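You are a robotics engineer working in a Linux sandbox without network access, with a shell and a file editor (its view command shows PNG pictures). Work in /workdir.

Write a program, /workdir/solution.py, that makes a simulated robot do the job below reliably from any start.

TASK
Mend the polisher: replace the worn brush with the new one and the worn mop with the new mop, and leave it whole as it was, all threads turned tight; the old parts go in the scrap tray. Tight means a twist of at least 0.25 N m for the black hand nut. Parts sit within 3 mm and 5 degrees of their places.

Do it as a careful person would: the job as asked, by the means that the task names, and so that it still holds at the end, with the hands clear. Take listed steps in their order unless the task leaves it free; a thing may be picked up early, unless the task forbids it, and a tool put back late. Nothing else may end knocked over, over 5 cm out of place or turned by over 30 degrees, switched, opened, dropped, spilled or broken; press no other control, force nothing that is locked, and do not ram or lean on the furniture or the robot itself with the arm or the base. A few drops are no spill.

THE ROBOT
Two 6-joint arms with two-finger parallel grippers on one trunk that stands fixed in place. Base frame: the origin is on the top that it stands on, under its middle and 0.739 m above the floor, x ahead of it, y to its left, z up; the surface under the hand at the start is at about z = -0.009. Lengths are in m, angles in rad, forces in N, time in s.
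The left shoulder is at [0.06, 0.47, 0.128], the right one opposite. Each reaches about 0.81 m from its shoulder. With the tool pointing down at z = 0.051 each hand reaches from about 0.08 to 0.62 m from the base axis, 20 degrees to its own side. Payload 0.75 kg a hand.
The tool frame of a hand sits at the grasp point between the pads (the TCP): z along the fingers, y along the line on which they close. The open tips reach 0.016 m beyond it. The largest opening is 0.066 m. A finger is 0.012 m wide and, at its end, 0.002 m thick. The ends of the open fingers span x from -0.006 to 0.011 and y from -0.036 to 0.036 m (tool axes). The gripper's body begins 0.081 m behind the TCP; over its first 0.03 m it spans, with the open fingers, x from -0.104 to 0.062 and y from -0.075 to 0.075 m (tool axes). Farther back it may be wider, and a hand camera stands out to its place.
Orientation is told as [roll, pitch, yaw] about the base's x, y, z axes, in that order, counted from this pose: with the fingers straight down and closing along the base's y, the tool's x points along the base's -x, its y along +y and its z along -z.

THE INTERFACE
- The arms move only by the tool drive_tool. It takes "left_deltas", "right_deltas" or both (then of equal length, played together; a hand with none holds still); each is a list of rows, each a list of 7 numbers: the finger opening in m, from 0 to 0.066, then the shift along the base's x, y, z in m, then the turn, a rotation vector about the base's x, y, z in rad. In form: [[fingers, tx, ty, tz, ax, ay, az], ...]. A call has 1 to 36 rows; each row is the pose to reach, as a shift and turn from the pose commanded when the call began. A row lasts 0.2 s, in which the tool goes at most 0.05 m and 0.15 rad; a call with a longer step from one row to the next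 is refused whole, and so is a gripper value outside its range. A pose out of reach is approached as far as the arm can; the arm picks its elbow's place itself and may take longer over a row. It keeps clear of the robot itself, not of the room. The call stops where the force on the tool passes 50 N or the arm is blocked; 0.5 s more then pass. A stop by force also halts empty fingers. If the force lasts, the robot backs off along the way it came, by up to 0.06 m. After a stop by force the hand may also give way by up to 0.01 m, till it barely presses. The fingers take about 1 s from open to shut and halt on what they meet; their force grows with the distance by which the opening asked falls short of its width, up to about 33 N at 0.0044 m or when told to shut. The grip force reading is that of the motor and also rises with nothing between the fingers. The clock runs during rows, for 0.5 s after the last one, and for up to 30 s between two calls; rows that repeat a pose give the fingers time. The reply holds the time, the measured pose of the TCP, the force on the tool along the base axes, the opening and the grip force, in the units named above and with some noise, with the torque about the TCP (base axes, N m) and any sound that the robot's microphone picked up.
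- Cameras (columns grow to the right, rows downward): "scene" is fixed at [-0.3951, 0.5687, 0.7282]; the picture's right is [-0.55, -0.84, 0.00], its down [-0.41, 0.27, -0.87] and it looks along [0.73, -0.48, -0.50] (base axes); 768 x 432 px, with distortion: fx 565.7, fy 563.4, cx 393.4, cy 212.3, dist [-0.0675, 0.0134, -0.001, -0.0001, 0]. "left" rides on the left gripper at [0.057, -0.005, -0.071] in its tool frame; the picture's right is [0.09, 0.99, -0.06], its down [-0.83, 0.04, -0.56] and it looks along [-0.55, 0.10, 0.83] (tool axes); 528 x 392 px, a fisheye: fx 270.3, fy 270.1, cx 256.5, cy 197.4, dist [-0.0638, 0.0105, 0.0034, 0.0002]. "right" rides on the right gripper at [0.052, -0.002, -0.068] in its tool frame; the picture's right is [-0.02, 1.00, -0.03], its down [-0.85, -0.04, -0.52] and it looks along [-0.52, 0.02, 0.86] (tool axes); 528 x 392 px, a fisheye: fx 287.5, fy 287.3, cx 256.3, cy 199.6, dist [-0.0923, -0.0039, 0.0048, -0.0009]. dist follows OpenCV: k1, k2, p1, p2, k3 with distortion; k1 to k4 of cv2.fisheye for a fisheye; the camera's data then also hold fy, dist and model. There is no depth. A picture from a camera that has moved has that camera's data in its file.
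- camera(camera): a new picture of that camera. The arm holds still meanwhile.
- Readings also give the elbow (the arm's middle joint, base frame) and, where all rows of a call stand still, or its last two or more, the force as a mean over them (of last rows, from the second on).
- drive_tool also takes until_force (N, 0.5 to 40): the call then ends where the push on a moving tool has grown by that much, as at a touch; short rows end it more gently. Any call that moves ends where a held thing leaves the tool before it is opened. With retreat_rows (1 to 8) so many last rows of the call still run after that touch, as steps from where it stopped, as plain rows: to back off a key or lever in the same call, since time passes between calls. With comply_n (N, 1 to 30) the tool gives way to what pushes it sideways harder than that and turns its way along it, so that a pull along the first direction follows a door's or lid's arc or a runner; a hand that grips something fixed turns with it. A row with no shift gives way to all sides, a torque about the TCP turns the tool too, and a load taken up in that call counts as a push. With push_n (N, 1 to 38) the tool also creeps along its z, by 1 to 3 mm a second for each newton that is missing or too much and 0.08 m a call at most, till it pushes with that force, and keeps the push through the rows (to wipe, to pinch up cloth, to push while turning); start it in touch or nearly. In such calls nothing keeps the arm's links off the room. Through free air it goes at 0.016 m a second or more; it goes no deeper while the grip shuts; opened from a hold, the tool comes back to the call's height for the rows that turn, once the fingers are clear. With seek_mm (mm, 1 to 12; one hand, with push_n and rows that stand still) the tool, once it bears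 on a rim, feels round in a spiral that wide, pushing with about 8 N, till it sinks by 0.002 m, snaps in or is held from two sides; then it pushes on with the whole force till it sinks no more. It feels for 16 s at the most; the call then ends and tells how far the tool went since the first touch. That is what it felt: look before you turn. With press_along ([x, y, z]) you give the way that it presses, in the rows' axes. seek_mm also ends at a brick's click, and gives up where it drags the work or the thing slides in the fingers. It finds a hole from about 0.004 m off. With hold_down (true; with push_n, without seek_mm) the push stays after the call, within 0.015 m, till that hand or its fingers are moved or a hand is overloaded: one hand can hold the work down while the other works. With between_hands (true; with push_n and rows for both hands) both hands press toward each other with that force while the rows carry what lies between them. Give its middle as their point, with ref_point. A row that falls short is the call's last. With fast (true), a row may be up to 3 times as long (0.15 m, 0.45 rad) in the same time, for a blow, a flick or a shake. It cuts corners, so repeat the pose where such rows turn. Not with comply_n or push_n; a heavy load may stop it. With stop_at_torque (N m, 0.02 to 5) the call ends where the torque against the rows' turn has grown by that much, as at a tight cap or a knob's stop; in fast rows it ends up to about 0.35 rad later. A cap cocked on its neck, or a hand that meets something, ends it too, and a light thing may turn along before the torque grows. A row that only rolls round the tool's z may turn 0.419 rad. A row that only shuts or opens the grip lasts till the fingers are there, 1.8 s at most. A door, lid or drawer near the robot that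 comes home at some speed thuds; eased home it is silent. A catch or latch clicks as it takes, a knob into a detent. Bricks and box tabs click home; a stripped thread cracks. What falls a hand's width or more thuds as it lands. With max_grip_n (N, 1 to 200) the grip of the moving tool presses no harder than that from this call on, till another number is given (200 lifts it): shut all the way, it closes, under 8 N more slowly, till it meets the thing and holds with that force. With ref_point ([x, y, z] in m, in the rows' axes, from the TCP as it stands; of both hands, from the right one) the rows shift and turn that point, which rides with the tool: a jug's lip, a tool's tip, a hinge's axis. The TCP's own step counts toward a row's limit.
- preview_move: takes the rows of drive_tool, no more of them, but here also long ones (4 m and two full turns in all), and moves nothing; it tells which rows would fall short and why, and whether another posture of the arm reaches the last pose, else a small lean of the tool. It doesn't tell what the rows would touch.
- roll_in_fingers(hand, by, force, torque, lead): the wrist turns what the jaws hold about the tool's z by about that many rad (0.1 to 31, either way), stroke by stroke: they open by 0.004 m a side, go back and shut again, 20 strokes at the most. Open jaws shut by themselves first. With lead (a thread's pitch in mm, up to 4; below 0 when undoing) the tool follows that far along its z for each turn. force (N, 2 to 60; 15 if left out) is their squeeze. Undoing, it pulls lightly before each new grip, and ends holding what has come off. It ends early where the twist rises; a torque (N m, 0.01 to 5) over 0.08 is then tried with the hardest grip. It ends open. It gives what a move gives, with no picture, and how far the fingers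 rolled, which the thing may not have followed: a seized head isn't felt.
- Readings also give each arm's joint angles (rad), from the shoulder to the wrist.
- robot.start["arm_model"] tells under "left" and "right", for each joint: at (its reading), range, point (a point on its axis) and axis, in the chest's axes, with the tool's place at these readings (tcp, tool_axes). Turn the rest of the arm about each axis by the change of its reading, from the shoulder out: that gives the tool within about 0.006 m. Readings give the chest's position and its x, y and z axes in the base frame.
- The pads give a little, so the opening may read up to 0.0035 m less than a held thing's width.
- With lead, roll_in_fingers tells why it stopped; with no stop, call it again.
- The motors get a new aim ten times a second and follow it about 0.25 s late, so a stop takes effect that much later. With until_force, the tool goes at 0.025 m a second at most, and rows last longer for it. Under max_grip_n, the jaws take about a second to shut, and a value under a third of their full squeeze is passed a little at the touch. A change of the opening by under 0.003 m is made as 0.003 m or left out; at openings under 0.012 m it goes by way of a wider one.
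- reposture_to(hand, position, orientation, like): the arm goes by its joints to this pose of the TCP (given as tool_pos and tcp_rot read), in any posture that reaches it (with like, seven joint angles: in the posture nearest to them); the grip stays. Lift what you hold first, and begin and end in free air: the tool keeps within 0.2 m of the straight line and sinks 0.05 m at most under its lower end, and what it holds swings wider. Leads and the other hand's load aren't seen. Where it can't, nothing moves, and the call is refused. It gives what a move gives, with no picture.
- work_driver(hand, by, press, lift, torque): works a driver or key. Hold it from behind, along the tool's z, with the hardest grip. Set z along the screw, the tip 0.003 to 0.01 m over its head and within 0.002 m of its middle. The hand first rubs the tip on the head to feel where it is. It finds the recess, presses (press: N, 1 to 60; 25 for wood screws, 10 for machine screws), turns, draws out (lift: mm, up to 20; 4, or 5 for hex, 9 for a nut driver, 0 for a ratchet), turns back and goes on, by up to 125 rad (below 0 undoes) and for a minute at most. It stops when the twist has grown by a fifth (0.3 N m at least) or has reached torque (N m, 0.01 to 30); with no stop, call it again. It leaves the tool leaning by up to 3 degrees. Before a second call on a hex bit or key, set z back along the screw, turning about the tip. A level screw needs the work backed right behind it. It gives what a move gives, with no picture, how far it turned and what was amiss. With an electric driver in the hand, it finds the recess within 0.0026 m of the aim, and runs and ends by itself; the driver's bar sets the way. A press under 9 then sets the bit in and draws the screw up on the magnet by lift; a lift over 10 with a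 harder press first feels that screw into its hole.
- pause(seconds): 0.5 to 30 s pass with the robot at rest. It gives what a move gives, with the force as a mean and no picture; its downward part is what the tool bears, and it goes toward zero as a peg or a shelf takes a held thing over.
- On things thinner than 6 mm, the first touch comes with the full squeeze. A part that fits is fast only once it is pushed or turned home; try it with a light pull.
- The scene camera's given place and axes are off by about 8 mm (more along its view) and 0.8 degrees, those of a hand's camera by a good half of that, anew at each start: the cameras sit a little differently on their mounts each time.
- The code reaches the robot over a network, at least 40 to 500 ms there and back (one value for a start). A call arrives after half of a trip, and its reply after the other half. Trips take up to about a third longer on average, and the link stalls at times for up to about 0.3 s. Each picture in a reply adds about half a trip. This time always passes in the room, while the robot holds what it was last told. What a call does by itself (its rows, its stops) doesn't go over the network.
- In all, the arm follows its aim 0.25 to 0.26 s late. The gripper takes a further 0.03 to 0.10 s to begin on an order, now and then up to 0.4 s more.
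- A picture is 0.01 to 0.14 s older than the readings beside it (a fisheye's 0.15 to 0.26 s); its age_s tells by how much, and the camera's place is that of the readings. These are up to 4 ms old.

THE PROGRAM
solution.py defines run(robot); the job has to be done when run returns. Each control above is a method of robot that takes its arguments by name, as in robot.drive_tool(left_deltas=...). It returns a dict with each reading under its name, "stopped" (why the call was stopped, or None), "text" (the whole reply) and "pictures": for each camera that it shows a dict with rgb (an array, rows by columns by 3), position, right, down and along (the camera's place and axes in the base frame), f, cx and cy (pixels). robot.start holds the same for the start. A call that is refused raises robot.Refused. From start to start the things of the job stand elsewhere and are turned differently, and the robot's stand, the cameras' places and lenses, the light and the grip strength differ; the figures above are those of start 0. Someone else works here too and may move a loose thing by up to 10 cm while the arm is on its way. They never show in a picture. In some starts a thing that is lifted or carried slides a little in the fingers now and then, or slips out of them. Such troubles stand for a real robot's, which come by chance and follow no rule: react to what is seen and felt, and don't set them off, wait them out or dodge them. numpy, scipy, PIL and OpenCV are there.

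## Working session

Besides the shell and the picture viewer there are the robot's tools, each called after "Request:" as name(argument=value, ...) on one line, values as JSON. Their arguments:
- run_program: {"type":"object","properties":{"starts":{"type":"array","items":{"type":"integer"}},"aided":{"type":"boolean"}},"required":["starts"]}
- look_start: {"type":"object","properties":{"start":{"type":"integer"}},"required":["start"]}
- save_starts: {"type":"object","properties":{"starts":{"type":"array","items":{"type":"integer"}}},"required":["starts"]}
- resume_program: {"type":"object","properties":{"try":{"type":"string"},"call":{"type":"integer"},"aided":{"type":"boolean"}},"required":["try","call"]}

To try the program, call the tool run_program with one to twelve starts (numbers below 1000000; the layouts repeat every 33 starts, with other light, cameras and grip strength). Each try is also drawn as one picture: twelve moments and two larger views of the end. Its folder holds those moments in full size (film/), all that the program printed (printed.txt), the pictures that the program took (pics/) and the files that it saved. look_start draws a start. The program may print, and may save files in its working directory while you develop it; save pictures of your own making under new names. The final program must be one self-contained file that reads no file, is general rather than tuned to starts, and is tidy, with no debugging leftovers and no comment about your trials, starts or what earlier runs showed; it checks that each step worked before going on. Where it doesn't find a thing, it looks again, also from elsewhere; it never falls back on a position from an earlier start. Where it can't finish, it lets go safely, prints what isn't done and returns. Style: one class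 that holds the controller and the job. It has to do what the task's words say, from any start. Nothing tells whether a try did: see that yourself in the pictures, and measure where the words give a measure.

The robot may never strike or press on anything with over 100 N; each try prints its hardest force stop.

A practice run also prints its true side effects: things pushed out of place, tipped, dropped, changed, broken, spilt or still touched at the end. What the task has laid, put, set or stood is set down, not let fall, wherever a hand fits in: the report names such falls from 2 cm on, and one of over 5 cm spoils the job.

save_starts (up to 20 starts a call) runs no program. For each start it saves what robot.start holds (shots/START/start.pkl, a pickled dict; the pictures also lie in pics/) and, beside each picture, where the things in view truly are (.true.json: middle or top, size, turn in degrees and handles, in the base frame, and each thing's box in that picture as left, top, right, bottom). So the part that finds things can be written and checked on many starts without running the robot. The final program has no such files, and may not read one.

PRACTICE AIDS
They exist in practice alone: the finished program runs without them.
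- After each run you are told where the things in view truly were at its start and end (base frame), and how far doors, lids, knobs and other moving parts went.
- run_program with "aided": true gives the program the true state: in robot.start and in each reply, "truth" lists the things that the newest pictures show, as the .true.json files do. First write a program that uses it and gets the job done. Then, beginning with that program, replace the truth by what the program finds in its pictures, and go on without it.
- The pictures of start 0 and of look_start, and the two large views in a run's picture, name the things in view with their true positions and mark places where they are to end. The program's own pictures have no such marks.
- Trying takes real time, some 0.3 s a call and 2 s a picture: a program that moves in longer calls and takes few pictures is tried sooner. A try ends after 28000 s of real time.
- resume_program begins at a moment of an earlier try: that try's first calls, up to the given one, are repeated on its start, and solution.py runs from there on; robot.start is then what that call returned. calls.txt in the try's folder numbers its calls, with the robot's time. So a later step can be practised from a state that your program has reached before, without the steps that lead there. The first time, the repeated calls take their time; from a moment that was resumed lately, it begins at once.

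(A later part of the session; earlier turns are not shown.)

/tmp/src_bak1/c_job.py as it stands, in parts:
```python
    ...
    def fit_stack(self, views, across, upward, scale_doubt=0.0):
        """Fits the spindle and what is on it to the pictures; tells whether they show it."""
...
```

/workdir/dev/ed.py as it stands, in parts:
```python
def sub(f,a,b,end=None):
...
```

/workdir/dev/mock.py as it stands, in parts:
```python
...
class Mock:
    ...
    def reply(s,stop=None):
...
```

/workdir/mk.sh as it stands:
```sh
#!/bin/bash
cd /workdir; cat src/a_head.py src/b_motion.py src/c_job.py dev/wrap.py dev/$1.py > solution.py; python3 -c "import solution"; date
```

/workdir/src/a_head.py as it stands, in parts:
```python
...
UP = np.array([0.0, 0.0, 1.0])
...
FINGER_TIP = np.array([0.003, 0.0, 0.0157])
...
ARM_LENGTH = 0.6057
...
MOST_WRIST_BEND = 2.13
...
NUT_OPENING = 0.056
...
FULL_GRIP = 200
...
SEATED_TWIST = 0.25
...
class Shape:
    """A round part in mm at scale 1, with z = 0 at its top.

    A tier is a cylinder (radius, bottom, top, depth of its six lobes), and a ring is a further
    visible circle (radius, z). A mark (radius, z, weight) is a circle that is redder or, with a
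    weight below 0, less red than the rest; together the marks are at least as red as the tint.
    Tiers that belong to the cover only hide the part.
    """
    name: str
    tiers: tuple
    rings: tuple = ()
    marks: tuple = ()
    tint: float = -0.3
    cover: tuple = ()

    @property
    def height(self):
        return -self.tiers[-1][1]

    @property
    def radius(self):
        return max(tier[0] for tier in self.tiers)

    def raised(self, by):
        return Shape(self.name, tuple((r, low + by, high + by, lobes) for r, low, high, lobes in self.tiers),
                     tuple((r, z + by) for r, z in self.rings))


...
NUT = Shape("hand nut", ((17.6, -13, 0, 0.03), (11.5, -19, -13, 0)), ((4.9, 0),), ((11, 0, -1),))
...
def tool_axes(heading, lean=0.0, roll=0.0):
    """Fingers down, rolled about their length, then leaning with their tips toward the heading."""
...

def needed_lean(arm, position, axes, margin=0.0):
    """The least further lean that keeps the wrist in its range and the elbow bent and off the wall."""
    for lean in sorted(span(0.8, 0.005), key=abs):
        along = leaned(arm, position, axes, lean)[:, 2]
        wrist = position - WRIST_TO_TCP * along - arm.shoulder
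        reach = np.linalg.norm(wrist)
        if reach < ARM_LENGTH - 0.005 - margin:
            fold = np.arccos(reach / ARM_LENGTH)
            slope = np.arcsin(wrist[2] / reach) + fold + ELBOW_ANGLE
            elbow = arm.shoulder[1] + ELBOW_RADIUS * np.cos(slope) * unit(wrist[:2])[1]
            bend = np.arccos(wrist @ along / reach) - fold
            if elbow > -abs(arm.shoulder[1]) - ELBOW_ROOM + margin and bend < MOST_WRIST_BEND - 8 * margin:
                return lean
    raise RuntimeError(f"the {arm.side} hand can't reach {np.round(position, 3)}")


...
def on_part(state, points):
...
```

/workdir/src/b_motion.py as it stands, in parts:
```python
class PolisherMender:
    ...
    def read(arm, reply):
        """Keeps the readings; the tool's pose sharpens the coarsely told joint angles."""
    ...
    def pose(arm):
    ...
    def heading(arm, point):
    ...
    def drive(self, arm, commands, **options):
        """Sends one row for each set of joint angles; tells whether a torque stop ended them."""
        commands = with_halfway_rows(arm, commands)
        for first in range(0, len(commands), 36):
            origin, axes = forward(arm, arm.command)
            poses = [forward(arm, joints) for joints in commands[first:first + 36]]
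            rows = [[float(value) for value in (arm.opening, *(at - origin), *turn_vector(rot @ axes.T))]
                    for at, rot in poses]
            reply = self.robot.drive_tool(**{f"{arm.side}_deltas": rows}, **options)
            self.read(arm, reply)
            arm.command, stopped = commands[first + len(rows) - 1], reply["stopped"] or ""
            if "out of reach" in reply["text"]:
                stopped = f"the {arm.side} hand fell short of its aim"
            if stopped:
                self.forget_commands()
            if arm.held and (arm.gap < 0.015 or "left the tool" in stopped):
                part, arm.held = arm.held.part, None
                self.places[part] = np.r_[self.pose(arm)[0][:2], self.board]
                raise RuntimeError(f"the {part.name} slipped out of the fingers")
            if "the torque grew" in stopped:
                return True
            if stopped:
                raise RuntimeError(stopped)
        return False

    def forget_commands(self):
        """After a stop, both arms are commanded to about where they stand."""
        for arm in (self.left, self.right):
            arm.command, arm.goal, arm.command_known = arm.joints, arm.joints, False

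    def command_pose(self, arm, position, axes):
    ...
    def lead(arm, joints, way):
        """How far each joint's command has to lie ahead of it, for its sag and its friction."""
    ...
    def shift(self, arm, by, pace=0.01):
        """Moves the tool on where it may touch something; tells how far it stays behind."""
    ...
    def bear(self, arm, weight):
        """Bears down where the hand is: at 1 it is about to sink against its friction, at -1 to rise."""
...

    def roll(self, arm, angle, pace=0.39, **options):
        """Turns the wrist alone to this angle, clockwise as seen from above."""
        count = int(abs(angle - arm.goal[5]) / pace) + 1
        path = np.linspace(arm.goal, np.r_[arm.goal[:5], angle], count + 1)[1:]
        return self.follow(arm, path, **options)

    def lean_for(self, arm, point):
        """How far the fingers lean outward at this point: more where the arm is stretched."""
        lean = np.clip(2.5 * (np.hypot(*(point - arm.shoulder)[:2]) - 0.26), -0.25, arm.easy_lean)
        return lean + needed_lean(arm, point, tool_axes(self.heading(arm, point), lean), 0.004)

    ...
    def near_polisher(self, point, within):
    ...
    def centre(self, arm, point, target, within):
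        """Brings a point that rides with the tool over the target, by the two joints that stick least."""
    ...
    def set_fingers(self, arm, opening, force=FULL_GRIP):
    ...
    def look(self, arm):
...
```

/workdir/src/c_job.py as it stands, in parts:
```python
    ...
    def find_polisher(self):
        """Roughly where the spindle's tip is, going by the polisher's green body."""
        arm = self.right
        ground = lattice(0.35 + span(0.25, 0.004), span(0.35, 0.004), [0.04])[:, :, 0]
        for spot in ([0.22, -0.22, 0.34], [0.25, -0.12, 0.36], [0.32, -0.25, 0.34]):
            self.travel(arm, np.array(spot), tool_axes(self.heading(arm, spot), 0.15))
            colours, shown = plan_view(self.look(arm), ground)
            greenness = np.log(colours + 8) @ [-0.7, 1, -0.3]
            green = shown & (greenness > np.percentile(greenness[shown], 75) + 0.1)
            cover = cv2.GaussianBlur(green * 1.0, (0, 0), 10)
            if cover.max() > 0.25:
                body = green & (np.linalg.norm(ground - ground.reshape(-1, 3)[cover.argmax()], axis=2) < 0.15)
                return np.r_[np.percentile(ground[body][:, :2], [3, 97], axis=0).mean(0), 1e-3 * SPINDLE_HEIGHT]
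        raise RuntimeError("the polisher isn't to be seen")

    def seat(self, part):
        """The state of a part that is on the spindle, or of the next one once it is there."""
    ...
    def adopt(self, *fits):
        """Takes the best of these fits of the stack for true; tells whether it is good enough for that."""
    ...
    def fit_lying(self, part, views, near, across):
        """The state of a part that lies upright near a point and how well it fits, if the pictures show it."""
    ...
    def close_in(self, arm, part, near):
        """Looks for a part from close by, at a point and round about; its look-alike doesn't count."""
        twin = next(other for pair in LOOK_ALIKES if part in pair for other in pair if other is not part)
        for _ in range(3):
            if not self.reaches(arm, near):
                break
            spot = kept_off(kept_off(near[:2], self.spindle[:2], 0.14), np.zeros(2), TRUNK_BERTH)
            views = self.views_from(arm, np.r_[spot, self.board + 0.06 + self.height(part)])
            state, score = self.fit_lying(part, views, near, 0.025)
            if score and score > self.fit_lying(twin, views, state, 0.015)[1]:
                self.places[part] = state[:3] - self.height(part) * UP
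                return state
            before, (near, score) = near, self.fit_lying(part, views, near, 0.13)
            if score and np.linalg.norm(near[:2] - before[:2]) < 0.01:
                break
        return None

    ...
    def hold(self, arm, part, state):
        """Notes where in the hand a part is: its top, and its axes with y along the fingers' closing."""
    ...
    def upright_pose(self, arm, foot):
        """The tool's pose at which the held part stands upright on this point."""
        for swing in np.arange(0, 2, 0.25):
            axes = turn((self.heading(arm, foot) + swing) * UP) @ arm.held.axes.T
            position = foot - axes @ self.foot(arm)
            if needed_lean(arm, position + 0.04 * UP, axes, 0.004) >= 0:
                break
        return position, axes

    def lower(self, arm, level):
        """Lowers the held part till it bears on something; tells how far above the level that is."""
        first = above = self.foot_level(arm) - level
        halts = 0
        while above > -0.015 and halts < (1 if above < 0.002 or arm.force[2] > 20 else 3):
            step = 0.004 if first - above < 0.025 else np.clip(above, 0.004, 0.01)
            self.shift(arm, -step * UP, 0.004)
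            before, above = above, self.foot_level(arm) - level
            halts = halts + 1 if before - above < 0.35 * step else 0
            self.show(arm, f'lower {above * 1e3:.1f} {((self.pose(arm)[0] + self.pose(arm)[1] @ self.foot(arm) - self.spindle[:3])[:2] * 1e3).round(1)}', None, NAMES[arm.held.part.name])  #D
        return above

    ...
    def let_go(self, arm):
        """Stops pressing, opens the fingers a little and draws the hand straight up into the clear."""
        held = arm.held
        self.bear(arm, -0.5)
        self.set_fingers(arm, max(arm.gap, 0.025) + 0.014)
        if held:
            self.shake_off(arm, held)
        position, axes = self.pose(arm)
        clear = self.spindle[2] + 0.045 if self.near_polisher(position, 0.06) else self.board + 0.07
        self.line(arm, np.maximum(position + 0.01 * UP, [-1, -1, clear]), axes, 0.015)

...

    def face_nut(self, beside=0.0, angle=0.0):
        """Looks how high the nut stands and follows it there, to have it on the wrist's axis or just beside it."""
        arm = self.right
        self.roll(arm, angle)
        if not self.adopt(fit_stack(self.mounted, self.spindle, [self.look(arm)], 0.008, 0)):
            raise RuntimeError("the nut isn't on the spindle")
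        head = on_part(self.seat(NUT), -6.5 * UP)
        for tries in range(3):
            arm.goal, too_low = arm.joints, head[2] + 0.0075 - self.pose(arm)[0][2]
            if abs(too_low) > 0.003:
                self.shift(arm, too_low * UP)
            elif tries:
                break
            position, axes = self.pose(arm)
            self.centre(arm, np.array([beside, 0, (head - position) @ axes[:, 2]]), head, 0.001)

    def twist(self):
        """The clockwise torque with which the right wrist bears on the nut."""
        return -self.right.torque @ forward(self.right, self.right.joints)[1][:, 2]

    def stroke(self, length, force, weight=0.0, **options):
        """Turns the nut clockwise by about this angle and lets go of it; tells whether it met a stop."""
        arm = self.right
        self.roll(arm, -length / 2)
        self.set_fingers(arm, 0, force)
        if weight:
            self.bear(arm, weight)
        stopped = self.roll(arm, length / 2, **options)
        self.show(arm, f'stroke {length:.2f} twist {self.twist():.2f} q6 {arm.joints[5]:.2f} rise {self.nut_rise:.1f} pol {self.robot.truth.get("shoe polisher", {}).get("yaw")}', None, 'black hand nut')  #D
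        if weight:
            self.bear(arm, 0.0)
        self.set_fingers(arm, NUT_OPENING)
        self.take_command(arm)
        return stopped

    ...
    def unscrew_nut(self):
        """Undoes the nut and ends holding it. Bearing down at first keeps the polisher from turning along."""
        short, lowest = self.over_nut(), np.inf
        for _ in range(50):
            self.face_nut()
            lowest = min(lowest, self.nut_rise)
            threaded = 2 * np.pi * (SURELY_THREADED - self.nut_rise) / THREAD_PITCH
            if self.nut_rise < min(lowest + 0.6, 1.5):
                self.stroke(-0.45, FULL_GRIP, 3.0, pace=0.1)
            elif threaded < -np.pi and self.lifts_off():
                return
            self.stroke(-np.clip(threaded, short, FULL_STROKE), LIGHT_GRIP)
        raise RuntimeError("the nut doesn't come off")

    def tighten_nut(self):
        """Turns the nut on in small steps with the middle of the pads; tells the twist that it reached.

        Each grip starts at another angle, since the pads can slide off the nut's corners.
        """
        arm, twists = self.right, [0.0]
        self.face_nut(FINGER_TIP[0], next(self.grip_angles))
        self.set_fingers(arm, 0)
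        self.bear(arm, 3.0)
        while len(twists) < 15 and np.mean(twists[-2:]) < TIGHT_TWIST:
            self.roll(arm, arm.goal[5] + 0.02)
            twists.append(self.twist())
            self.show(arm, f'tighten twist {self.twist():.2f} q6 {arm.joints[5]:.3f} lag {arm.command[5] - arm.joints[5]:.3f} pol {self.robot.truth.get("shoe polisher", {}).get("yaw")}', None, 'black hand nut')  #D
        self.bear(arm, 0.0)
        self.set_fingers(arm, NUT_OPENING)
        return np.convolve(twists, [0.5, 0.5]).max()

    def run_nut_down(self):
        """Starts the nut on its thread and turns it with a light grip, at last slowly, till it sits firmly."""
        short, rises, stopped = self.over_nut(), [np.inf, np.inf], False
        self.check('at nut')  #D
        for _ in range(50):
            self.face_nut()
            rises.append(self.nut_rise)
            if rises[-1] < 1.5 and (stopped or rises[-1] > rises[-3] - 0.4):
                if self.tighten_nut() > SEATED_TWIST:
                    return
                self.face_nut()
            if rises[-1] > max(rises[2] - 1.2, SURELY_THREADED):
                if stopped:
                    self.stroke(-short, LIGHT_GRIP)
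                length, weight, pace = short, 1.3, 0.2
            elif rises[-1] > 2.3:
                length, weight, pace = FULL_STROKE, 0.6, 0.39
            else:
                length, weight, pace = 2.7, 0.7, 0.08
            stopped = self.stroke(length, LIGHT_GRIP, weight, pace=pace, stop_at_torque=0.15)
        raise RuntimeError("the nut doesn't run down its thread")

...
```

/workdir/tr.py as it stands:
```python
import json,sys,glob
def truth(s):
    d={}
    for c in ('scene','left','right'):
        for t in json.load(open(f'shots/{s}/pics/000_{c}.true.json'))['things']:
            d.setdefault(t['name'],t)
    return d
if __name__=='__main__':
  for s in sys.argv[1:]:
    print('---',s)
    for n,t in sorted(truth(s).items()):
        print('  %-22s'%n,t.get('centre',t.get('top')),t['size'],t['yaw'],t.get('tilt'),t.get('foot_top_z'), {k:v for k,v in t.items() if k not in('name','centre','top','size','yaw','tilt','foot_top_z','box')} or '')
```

```bash
cd /workdir && cat dev/ed.py && cp -r src src_031 && python3 - <<'E'
import sys; sys.path.insert(0,'dev')
from ed import sub
sub('a','tint: float = -0.3','tint: float = -0.16')
sub('a','''def needed_lean(arm, position, axes, margin=0.0):
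    """The least further lean that keeps the wrist in its range and the elbow bent and off the wall."""''',
'''def needed_lean(arm, position, axes, spare=False):
    """The least further lean that keeps the wrist in its range and the elbow bent and off the wall.

    With room to spare, the elbow is also bent enough for the hand to hold still.
    """''')
sub('a','if reach < ARM_LENGTH - 0.005 - margin:','if reach < ARM_LENGTH - 0.005 - 0.013 * spare:')
sub('a','ELBOW_ROOM + margin and bend < MOST_WRIST_BEND - 8 * margin:','ELBOW_ROOM + 0.004 * spare and bend < MOST_WRIST_BEND - 0.03 * spare:')
sub('b','tool_axes(self.heading(arm, point), lean), 0.004)','tool_axes(self.heading(arm, point), lean), spare=True)')
sub('c','position + 0.04 * UP, axes, 0.004) >= 0','position + 0.04 * UP, axes, spare=True) >= 0')
sub('b','"""Sends one row for each set of joint angles; tells whether a torque stop ended them."""','"""Sends one row for each set of joint angles; tells whether a twist or a lost grip ended them."""')
sub('b','''            if "the torque grew" in stopped:
''','''            if "the torque grew" in stopped or "left the tool" in stopped:
''')
sub('b','''        """After a stop, both arms are commanded to about where they stand."""
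        for arm in (self.left, self.right):
            arm.command, arm.goal, arm.command_known = arm.joints, arm.joints, False
''','''        """After a stop, both arms are commanded to stay about where they stand."""
        for arm in (self.left, self.right):
            arm.command = arm.joints + self.lead(arm, arm.joints, np.zeros(6))
            arm.goal, arm.command_known = arm.joints, False
''')
sub('b','''    def roll(self, arm, angle''','''    def stir(self, arm):
        """Moves the hand round a small circle, so that a part which is caught on an edge comes free."""
        angles = np.linspace(0, 2 * np.pi, 10)[:, None]
        offsets = 0.006 * np.cos(angles) * np.eye(6)[0] + 0.012 * np.sin(angles) * np.eye(6)[4]
        self.drive(arm, [*(arm.command + offsets), arm.command])

    def roll(self, arm, angle''')
sub('c','''            self.shift(arm, -step * UP, 0.004)
            before, above''','''            if halts and self.near_polisher(self.pose(arm)[0], 0.06):
                self.stir(arm)
            self.shift(arm, -step * UP, 0.004)
            before, above''')
sub('c','''        """Stops pressing, opens the fingers a little and draws the hand straight up into the clear."""
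        held = arm.held
        self.bear(arm, -0.5)
''','''        """Eases the pressure, opens the fingers a little and draws the hand straight up into the clear."""
        held = arm.held
        self.bear(arm, 0.6 if held and held.part is NUT else -0.2)
''')
sub('c','''            if score and score > self.fit_lying(twin''','''            if score > 0.45 and score > self.fit_lying(twin''')
sub('c','''    def face_nut(self''','''    def look_at_nut(self):
        """Looks where the nut is and how high it stands on its thread."""
        self.roll(self.right, 0)
        if not self.adopt(fit_stack(self.mounted, self.spindle, [self.look(self.right)], 0.008, 0)):
            raise RuntimeError("the nut isn't on the spindle")

    def grip_nut(self, angle, force=FULL_GRIP, beside=FINGER_TIP[0]):
        """Grips the nut with the wrist at this angle, so far beside the wrist's axis toward the pads' middle."""
        arm, head = self.right, on_part(self.seat(NUT), -6.5 * UP)
        self.roll(arm, angle)
        for tries in range(3):
            arm.goal, too_low = arm.joints, head[2] + 0.0075 - self.pose(arm)[0][2]
            if abs(too_low) > 0.003:
                self.shift(arm, too_low * UP)
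            elif tries:
                break
            position, axes = self.pose(arm)
            self.centre(arm, np.array([beside, 0, (head - position) @ axes[:, 2]]), head, 0.001)
        self.set_fingers(arm, 0, force)

''','''    def twist(self''')
sub('c','''        self.roll(arm, -length / 2)
        self.set_fingers(arm, 0, force)
''','''        self.grip_nut(-length / 2, force, FINGER_TIP[0] / 2)
''')
sub('c','''        if weight:
            self.bear(arm, 0.0)
''','''        if weight and not stopped:
            self.bear(arm, 0.0)
''')
sub('c','''        arm = self.right
        self.set_fingers(arm, 0)
        self.hold(arm, NUT''','''        arm = self.right
        self.grip_nut(0)
        self.hold(arm, NUT''')
sub('c','''        self.face_nut(FINGER_TIP[0], next(self.grip_angles))
        self.set_fingers(arm, 0)
''','''        self.grip_nut(next(self.grip_angles))
''')
s=open('src/c_job.py').read().replace('self.face_nut()','self.look_at_nut()').replace('FULL_STROKE, 0.6, 0.39','FULL_STROKE, 0.4, 0.39').replace('2.7, 0.7, 0.08','2.7, 0.5, 0.08')
open('src/c_job.py','w').write(s)
E
grep -n "face_nut\|def twist\|def grip_nut" src/*.py; sed -n '/def look_at_nut/,/def remove/p' src/c_job.py | grep -v '#D$'
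```

```text
def sub(f,a,b,end=None):
    f='/workdir/src/'+{'a':'a_head','b':'b_motion','c':'c_job'}[f]+'.py' if len(f)==1 else f
    s=open(f).read(); i=s.index(a); j=s.index(end,i) if end else i+len(a); open(f,'w').write(s[:i]+b+s[j:])
src/c_job.py:439:    def grip_nut(self, angle, force=FULL_GRIP, beside=FINGER_TIP[0]):
src/c_job.py:453:    def twist(self):
    def look_at_nut(self):
        """Looks where the nut is and how high it stands on its thread."""
        self.roll(self.right, 0)
        if not self.adopt(fit_stack(self.mounted, self.spindle, [self.look(self.right)], 0.008, 0)):
            raise RuntimeError("the nut isn't on the spindle")

    def grip_nut(self, angle, force=FULL_GRIP, beside=FINGER_TIP[0]):
        """Grips the nut with the wrist at this angle, so far beside the wrist's axis toward the pads' middle."""
        arm, head = self.right, on_part(self.seat(NUT), -6.5 * UP)
        self.roll(arm, angle)
        for tries in range(3):
            arm.goal, too_low = arm.joints, head[2] + 0.0075 - self.pose(arm)[0][2]
            if abs(too_low) > 0.003:
                self.shift(arm, too_low * UP)
            elif tries:
                break
            position, axes = self.pose(arm)
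            self.centre(arm, np.array([beside, 0, (head - position) @ axes[:, 2]]), head, 0.001)
        self.set_fingers(arm, 0, force)

    def twist(self):
        """The clockwise torque with which the right wrist bears on the nut."""
        return -self.right.torque @ forward(self.right, self.right.joints)[1][:, 2]

    def stroke(self, length, force, weight=0.0, **options):
        """Turns the nut clockwise by about this angle and lets go of it; tells whether it met a stop."""
        arm = self.right
        self.grip_nut(-length / 2, force, FINGER_TIP[0] / 2)
        if weight:
            self.bear(arm, weight)
        stopped = self.roll(arm, length / 2, **options)
        if weight and not stopped:
            self.bear(arm, 0.0)
        self.set_fingers(arm, NUT_OPENING)
        self.take_command(arm)
        return stopped

    def lifts_off(self):
        """Pulls lightly at the nut; keeps hold of it if it comes."""
        arm = self.right
        self.grip_nut(0)
        self.hold(arm, NUT, self.seat(NUT))
        arm.goal = arm.joints
        if self.shift(arm, 0.012 * UP, 0.004) < 0.01:
            return True
        self.bear(arm, 0.3)
        self.set_fingers(arm, NUT_OPENING)
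        return False

    def unscrew_nut(self):
        """Undoes the nut and ends holding it. Bearing down at first keeps the polisher from turning along."""
        short, lowest = self.over_nut(), np.inf
        for _ in range(50):
            self.look_at_nut()
            lowest = min(lowest, self.nut_rise)
            threaded = 2 * np.pi * (SURELY_THREADED - self.nut_rise) / THREAD_PITCH
            if self.nut_rise < min(lowest + 0.6, 1.5):
                self.stroke(-0.45, FULL_GRIP, 3.0, pace=0.1)
            elif threaded < -np.pi and self.lifts_off():
                return
            self.stroke(-np.clip(threaded, short, FULL_STROKE), LIGHT_GRIP)
        raise RuntimeError("the nut doesn't come off")

    def tighten_nut(self):
        """Turns the nut on in small steps with the middle of the pads; tells the twist that it reached.

        Each grip starts at another angle, since the pads can slide off the nut's corners.
        """
        arm, twists = self.right, [0.0]
        self.grip_nut(next(self.grip_angles))
        self.bear(arm, 3.0)
        while len(twists) < 15 and np.mean(twists[-2:]) < TIGHT_TWIST:
            self.roll(arm, arm.goal[5] + 0.02)
            twists.append(self.twist())
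        self.bear(arm, 0.0)
        self.set_fingers(arm, NUT_OPENING)
        return np.convolve(twists, [0.5, 0.5]).max()

    def run_nut_down(self):
        """Starts the nut on its thread and turns it with a light grip, at last slowly, till it sits firmly."""
        short, rises, stopped = self.over_nut(), [np.inf, np.inf], False
        for _ in range(50):
            self.look_at_nut()
            rises.append(self.nut_rise)
            if rises[-1] < 1.5 and (stopped or rises[-1] > rises[-3] - 0.4):
                if self.tighten_nut() > SEATED_TWIST:
                    return
                self.look_at_nut()
            if rises[-1] > max(rises[2] - 1.2, SURELY_THREADED):
                if stopped:
                    self.stroke(-short, LIGHT_GRIP)
                length, weight, pace = short, 1.3, 0.2
            elif rises[-1] > 2.3:
                length, weight, pace = FULL_STROKE, 0.4, 0.39
            else:
                length, weight, pace = 2.7, 0.5, 0.08
            stopped = self.stroke(length, LIGHT_GRIP, weight, pace=pace, stop_at_torque=0.15)
        raise RuntimeError("the nut doesn't run down its thread")

    # The job

    def remove(self, part):
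```

```bash
cd /workdir && python3 - <<'E'
import sys; sys.path.insert(0,'dev')
from ed import sub
sub('c','''        self.set_fingers(arm, NUT_OPENING)
        return np.convolve''','''        self.set_fingers(arm, NUT_OPENING)
        self.look_at_nut()
        return np.convolve''')
sub('c','''            if rises[-1] < 1.5 and (stopped or rises[-1] > rises[-3] - 0.4):
                if self.tighten_nut() > SEATED_TWIST:
                    return
                self.look_at_nut()
''','''            if rises[-1] < 1.5 and (stopped or rises[-1] > rises[-3] - 0.4) and self.tighten_nut() > SEATED_TWIST:
                return
''')
E
grep -n "stir\|spare" src/*.py | cut -c1-150; ./mk.sh x7 && (python3 dev/mock.py 17 29 & python3 dev/mock.py 4 15; wait) 2>&1 | tail -20 | cut -c1-200
```

```text
src/a_head.py:183:def needed_lean(arm, position, axes, spare=False):
src/a_head.py:186:    With room to spare, the elbow is also bent enough for the hand to hold still.
src/a_head.py:192:        if reach < ARM_LENGTH - 0.005 - 0.013 * spare:
src/a_head.py:197:            if elbow > -abs(arm.shoulder[1]) - ELBOW_ROOM + 0.004 * spare and bend < MOST_WRIST_BEND - 0.03 * spare:
src/b_motion.py:156:    def stir(self, arm):
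src/b_motion.py:171:        return lean + needed_lean(arm, point, tool_axes(self.heading(arm, point), lean), spare=True)
src/c_job.py:296:            if needed_lean(arm, position + 0.04 * UP, axes, spare=True) >= 0:
src/c_job.py:307:                self.stir(arm)
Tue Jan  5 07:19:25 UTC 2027
Still running in the background as job /tmp/bash_jobs.1000/b349684485ae (pid 9242).
```

```bash
cd /workdir && ps aux | grep mock | head; cat /tmp/bash_jobs.1000/b349684485ae/stdout | tail -5; cat dev/mock.py
```

```text
agent     9284  0.0  0.0   4320  2648 ?        S    07:29   0:00 grep mock
src/b_motion.py:156:    def stir(self, arm):
src/b_motion.py:171:        return lean + needed_lean(arm, point, tool_axes(self.heading(arm, point), lean), spare=True)
src/c_job.py:296:            if needed_lean(arm, position + 0.04 * UP, axes, spare=True) >= 0:
src/c_job.py:307:                self.stir(arm)
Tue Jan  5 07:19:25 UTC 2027
# crude offline stand-in: ideal arm, upright cylinders, to test the job's logic and reach
import sys,pickle,os,time; sys.path.insert(0,'/workdir')
import solution as S
from solution import *
from tr import truth
COL={'hand nut':[(25,25,25)]*2,'flange':[(120,120,125)]*2,'new mop':[(150,40,30),(225,220,205)],'worn mop':[(140,40,30),(130,115,85)],'new brush':[(200,150,60),(150,70,25)],'worn brush':[(200,150,60),(60,45,30)],'black brush':[(200,150,60),(20,20,20)],'spindle':[(150,150,155)]*4}
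class Mock:
    class Refused(Exception): pass
    def __init__(s,n,events=()):
        os.chdir('/workdir'); s.start=pickle.load(open(f'shots/{n}/start.pkl','rb')); T=s.T=truth(n); s.m=PolisherMender(s); s.t=0; s.events=dict(events); s.n=0
        p=T.get('shoe polisher') or dict(centre=([T[k] for k in ('black hand nut','worn mop','black disc brush','steel flange','worn brush') if k in T]+[dict(centre=[.36,.02])])[0]['centre'],foot_top_z=[0,.21]); s.board=p['foot_top_z'][0]; s.tip=np.r_[p['centre'][:2],p['foot_top_z'][1]]; s.s=(s.tip[2]-s.board)/.2065; s.k=s.s*1e-3
        s.P={SPINDLE:s.tip.copy()}; z=-124.5
        for q in (BLACK_BRUSH,WORN_BRUSH,WORN_MOP,FLANGE,NUT): z+=q.height; s.P[q]=s.tip+z*s.k*UP
        for q,d in ((NEW_BRUSH,(.3,.15)),(NEW_MOP,(.25,.35))):
            t=T.get(q.name); s.P[q]=np.r_[t['centre'][:2] if t else d,s.board+q.height*s.k]
        s.tray=T.get('scrap tray',dict(centre=[.35,-.32],yaw=90)); s.held={'left':None,'right':None}; s.thread=True; s.seat=s.P[NUT][2]; s.tq=0; s.minel=0; s.carry=0
        for a in (s.m.left,s.m.right): a.cmd=a.joints.copy(); a.gap=.066
    def reply(s,stop=None):
        r={'stopped':stop,'t':round(s.t,1),'text':''}
        for a in (s.m.left,s.m.right):
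            p,R=forward(a,a.joints); d=a.side
            r.update({d+'_tool_pos':p,d+'_tcp_rot':Rotation.from_matrix(R@FINGERS_DOWN).as_euler('xyz'),d+'_joint angles':np.insert(a.joints,2,0),d+'_finger_gap':a.gap,d+'_wrist_force':[0,0,0],d+'_ft_torque':[0,0,s.tq]})
        r['truth']=[dict(name=NAMES.get(q.name,'shoe polisher'),centre=p.round(3),foot_top_z=0,yaw=0,tilt=0) for q,p in s.P.items()]
        return r
    def floor(s,q):
        p=s.P[q]
        if np.hypot(*(p-s.tip)[:2])<.04:
            if np.hypot(*(p-s.tip)[:2])>.003 and p[2]-q.height*s.k>s.tip[2]-.012: return s.tip[2]
            return max(x[2] for o,x in s.P.items() if o not in (q,SPINDLE) and np.hypot(*(x-s.tip)[:2])<.01 and x[2]<p[2])+(.0075 if q is NUT else 0)
        return s.board-.009 if p[0]<s.tip[0]-.162 else s.board+.004*(p[1]<-.2)
    def reposture_to(s,hand,position,orientation,like):
        a=getattr(s.m,hand); a.cmd=a.joints=inverse(a,np.array(position),Rotation.from_euler('xyz',orientation).as_matrix()@FINGERS_DOWN,a.joints); s.t+=2; return s.reply()
    def pause(s,seconds): s.t+=seconds; return s.reply()
    def drive_tool(s,stop_at_torque=None,max_grip_n=None,**k):
        side='left' if 'left_deltas' in k else 'right'; a=getattr(s.m,side); rows=np.array(k[side+'_deltas']); p0,R0=forward(a,a.cmd); prev=(p0,R0); assert len(rows)<=36; s.t+=.7
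        for row in rows:
            s.t+=.2; p,R=p0+row[1:4],turn(row[4:])@R0; dv=turn_vector(R@prev[1].T); pure=np.linalg.norm(np.cross(dv,R[:,2]))<.002 and np.linalg.norm(p-prev[0])<1e-4
            if np.linalg.norm(p-prev[0])>.05 or np.linalg.norm(dv)>(.419 if pure else .15) or not 0<=row[0]<=.066: raise s.Refused('step')
            prev=p,R; a.cmd=inverse(a,p,R,a.cmd); old=a.joints
            a.joints=np.clip(a.joints,a.cmd-s.m.lead(a,a.cmd,np.ones(6)),a.cmd-s.m.lead(a,a.cmd,-np.ones(6))); p,R=forward(a,a.joints); h=s.held[side]
            if side=='right': s.minel=min(s.minel,(a.shoulder+turn((a.joints-a.model_joints)[0]*a.axes[0])@turn((a.joints-a.model_joints)[1]*a.axes[1])@(a.points[2]-a.points[1]))[1])
            if h and row[0]>.02:
                if not(h[0] is NUT and s.thread):
                    f=s.floor(h[0])+h[0].height*s.k
                    if s.P[h[0]][2]-f>.004: print('FALL',h[0].name,s.P[h[0]][2]-f)
                    s.P[h[0]][2]=f
                    if np.hypot(*(s.P[h[0]]-s.tip)[:2])<.006 and f-h[0].height*s.k<s.tip[2]-.001: s.P[h[0]][:2]=s.tip[:2]; s.thread=s.thread or (h[0] is NUT and NEW_MOP in s.P and np.hypot(*(s.P[NEW_MOP]-s.tip)[:2])<.006)
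                h=s.held[side]=None; s.tq=0
            if not h:
                a.gap=row[0]
                if row[0]<.02:
                    tip=p+R@FINGER_TIP; c=[q for q,x in s.P.items() if q is not SPINDLE and np.hypot(*(x-tip)[:2])<.01 and .003<x[2]-tip[2]<.028]
                    if c: q=max(c,key=lambda q:s.P[q][2]); s.held[side]=(q,R.T@(s.P[q]-p)); a.gap=2*q.tiers[0][0]*s.k-.002
                    s.t+=.9
            else:
                q=h[0]; x=p+R@h[1]; d=(a.joints-old)[5]/2/np.pi*.0015
                if q is NUT and not s.thread and d>2e-5 and np.linalg.norm(x-np.r_[s.tip[:2],s.seat+.0075])<.003: s.thread=True; s.P[q]=np.r_[s.tip[:2],s.seat+.0075]
                if q is NUT and s.thread:
                    a.joints=np.r_[old[:5],a.joints[5]]; p,R=forward(a,a.joints); x=p+R@h[1]
                    z=s.P[q][2]-d; s.tq=max(0,s.tq+(s.seat-z)*3e4) if z<s.seat+1e-7 else 0; s.P[q][2]=max(z,s.seat); s.thread=z<s.seat+.0075; fix=s.P[q][2]-x[2]
                    if stop_at_torque and s.tq>stop_at_torque: s.tq=min(s.tq,stop_at_torque+.05); a.cmd=a.joints; return s.reply('the torque grew')
                else:
                    s.P[q]=x; fix=max(0,s.floor(q)+q.height*s.k-x[2]); s.P[q]=x+fix*UP
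                    if x[2]>.07 and np.hypot(*(x-s.tip)[:2])>.16 and s.events.pop('drop '+side+' '+q.name,0):
                        s.P[q][2]=s.floor(q)+q.height*s.k; s.held[side]=None; a.gap=0; a.cmd=a.joints; return s.reply('the held thing left the tool')
                if abs(fix)>1e-4:
                    try: a.joints=inverse(a,p+fix*UP,R,a.joints)
                    except RuntimeError: a.joints=old
            for q in s.P:
                if np.linalg.norm(s.P[q]-p)<.15 and ('move '+q.name) in s.events: s.P[q]=s.P[q]+np.r_[s.events.pop('move '+q.name),0]
        return s.reply()
    def camera(s,camera):
        a=getattr(s.m,camera); p,R=forward(a,a.joints); e=(p+R@a.camera.eye).astype('f'); s.n+=1
        if not hasattr(a,'rays'): a.rays=sight_lines(a.camera.lens,lattice(np.arange(392.),np.arange(528.))[...,::-1]).reshape(-1,3).astype('f')
        D=a.rays@(R@a.camera.axes).T.astype('f'); D[:,2]=np.minimum(D[:,2],-1e-3); dep=(s.board-.005-e[2])/D[:,2]; G=e+D*dep[:,None]
        im=np.where(((G[:,0]>s.tip[0]-.162)&(G[:,0]<.48)&(np.abs(G[:,1])<.36))[:,None],[95.,105,100],[190.,170,120])
        G=(e+D*((s.board+.025-e[2])/D[:,2])[:,None]-np.r_[s.tray['centre'][:2],0])@turn(np.radians(s.tray['yaw'])*UP); im[(np.abs(G[:,0])<.065)&(np.abs(G[:,1])<.12)]=[150,38,30]
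        C=[(s.tip,.08,s.board,s.board+.07,(50,85,65),())]+[(x,t[0]*s.k,x[2]+t[1]*s.k,x[2]+t[2]*s.k,COL[q.name][i],[(r*s.k,COL[q.name][0] if r>8 else (5,5,5)) for r,z in q.rings if abs(z-t[2])<2]) for q,x in s.P.items() for i,t in enumerate(q.tiers)]
        for x,r,z0,z1,col,rings in C:
            c=np.r_[x[:2],(z0+z1)/2]-e; I=np.nonzero((D@c)**2>c@c-r*r-(z1-z0)**2/4)[0]; d=D[I]; o=(e-x)[:2]
            A=(d[:,:2]**2).sum(1); B=d[:,:2]@o; disc=B*B-A*(o@o-r*r); sq=np.sqrt(np.maximum(disc,0)); t0=(-B-sq)/A; t1=(-B+sq)/A; ta=(z1-e[2])/d[:,2]; tb=(z0-e[2])/d[:,2]
            t=np.maximum(t0,ta); ok=(disc>0)&(t<np.minimum(t1,tb))&(t<dep[I]+.02*(z0<s.board))&(t>0); cc=np.where((ta>t0)[:,None],1,.55)*np.array(col)
            for rr,c2 in rings: cc[(ta>t0)&(np.linalg.norm(o+d[:,:2]*t[:,None],axis=1)<rr)]=c2
            im[I[ok]]=cc[ok]; dep[I[ok]]=t[ok]-.02*(z0<s.board)*0
        return {'pictures':{camera:{'rgb':im.reshape(392,528,3).astype(np.uint8)}}}
if __name__=='__main__':
    Dev.calibrate=lambda s,arm,views: views
    ev=eval(os.environ.get('EV','{}'))
    for n in map(int,sys.argv[1:]):
        t0=time.time(); r=Mock(n,ev); os.makedirs('/tmp/mock',exist_ok=True); os.chdir('/tmp/mock'); S.run(r)
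        print(n,'t',round(r.t),'pics',r.n,'elbow %.3f'%r.minel,'on:',[q.name for q,x in r.P.items() if np.hypot(*(x-r.tip)[:2])<.003][2:],'rise %.1f'%((r.P[NUT][2]-r.seat)*1e3),'cpu',round(time.time()-t0),flush=True)
```

```bash
cd /workdir && grep -a TROUBLE /tmp/mock/notes.txt | cut -c1-150 | head; tail -c 1200 /tmp/mock/notes.txt; ls -la /tmp/mock/notes.txt; nproc; which py-spy
```

```text
299 378.2 TROUBLE the flange doesn't lie where it was put
416 520.9 TROUBLE the flange isn't to be seen lying upright
533 663.6 TROUBLE the flange isn't to be seen lying upright
650 806.3 TROUBLE the flange isn't to be seen lying upright
767 949.0 TROUBLE the flange isn't to be seen lying upright
884 1091.7 TROUBLE the flange isn't to be seen lying upright
1007 1241.0 TROUBLE the flange isn't to be seen lying upright
1124 1383.7 TROUBLE the flange isn't to be seen lying upright
1186 1485.1 TROUBLE the flange isn't to be seen lying upright
1296 1603.4 TROUBLE the new brush isn't where the left hand stood it
, -0.116,  0.006]), 0, 0, 0)
1789 2220.3 lying flange [ 0.114  -0.1162  0.0062  0.     -0.    ] 0.35 [0.] (array([ 0.114, -0.116,  0.006]), 0, 0, 0)
1789 2220.3 lying flange [ 0.114  -0.1162  0.0062  0.     -0.    ] 0.35 [0.] (array([ 0.114, -0.116,  0.006]), 0, 0, 0)
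1795 2227.9 lying flange [ 0.2728 -0.3007  0.0404 -0.2304  0.39  ] 0.61 [-0.2719] (array([ 0.114, -0.116,  0.006]), 0, 0, 0)
1802 2237.8 spot [ 0.148  0.024 -0.001] 0.031642308021546564 False
1808 2244.8 lying flange [ 0.114  -0.1159  0.0065 -0.     -0.    ] 0.36 [0.] (array([ 0.114, -0.116,  0.006]), 0, 0, 0)
1808 2244.8 lying flange [ 0.1139 -0.189   0.0125 -0.1702  0.0181] 0.44 [-0.0007] (array([ 0.114, -0.116,  0.006]), 0, 0, 0)
1814 2253.6 lying flange [ 0.4181  0.0266  0.015  -0.31    0.1552] 0.15 [0.4132] (array([ 0.114, -0.116,  0.006]), 0, 0, 0)
1820 2260.0 lying flange [ 0.1146 -0.1114  0.0096 -0.      0.    ] 0.44 [-0.0051] (array([ 0.114, -0.116,  0.006]), 0, 0, 0)
1826 2267.8 lying flange [ 0.114  -0.1158  0.0066 -0.     -0.    ] 0.37 [0.] (array([ 0.114, -0.116,  0.006]), 0, 0, 0)
1826 2267.8 lying flange [ 0.1139 -0.1882  0.0133 -0.1335 -0.1082] 0.43 [-0.0006] (array([ 0.114, -0.116,  0.006]), 0, 0, 0)
-rw-r--r-- 1 agent agent 57873 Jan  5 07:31 /tmp/mock/notes.txt
2which: no py-spy in (/usr/local/sbin:/usr/local/bin:/usr/sbin:/usr/bin:/sbin:/bin)
```

```bash
cd /workdir && kill -- -$(cat /tmp/bash_jobs.1000/b349684485ae/pid); python3 - <<'E'
import sys; sys.path.insert(0,'dev')
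from ed import sub
sub('c','if score > 0.45 and score >','if score and score >')
s=open('dev/mock.py').read().replace("a.cmd=a.joints; return s.reply(","a.cmd=a.joints+s.m.lead(a,a.joints,np.zeros(6)); return s.reply(").replace("os.makedirs('/tmp/mock',exist_ok=True); os.chdir('/tmp/mock')","os.makedirs(f'/tmp/mock/{n}',exist_ok=True); os.chdir(f'/tmp/mock/{n}')")
open('dev/mock.py','w').write(s)
E
./mk.sh x7 && (timeout 250 python3 dev/mock.py 17 29 & timeout 250 python3 dev/mock.py 4 15; wait) 2>&1 | tail -20 | cut -c1-200
```

```text
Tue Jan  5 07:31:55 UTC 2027
The polisher is mended.
17 t 973 pics 136 elbow -0.494 on: ['flange', 'hand nut', 'new brush', 'new mop'] rise 0.0 cpu 70
The polisher is mended.
4 t 912 pics 129 elbow -0.492 on: ['flange', 'hand nut', 'new brush', 'new mop'] rise 0.0 cpu 71
The polisher is mended.
15 t 931 pics 131 elbow -0.491 on: ['flange', 'hand nut', 'new brush', 'new mop'] rise 0.0 cpu 68
The polisher is mended.
29 t 944 pics 132 elbow -0.489 on: ['flange', 'hand nut', 'new brush', 'new mop'] rise 0.0 cpu 70
```

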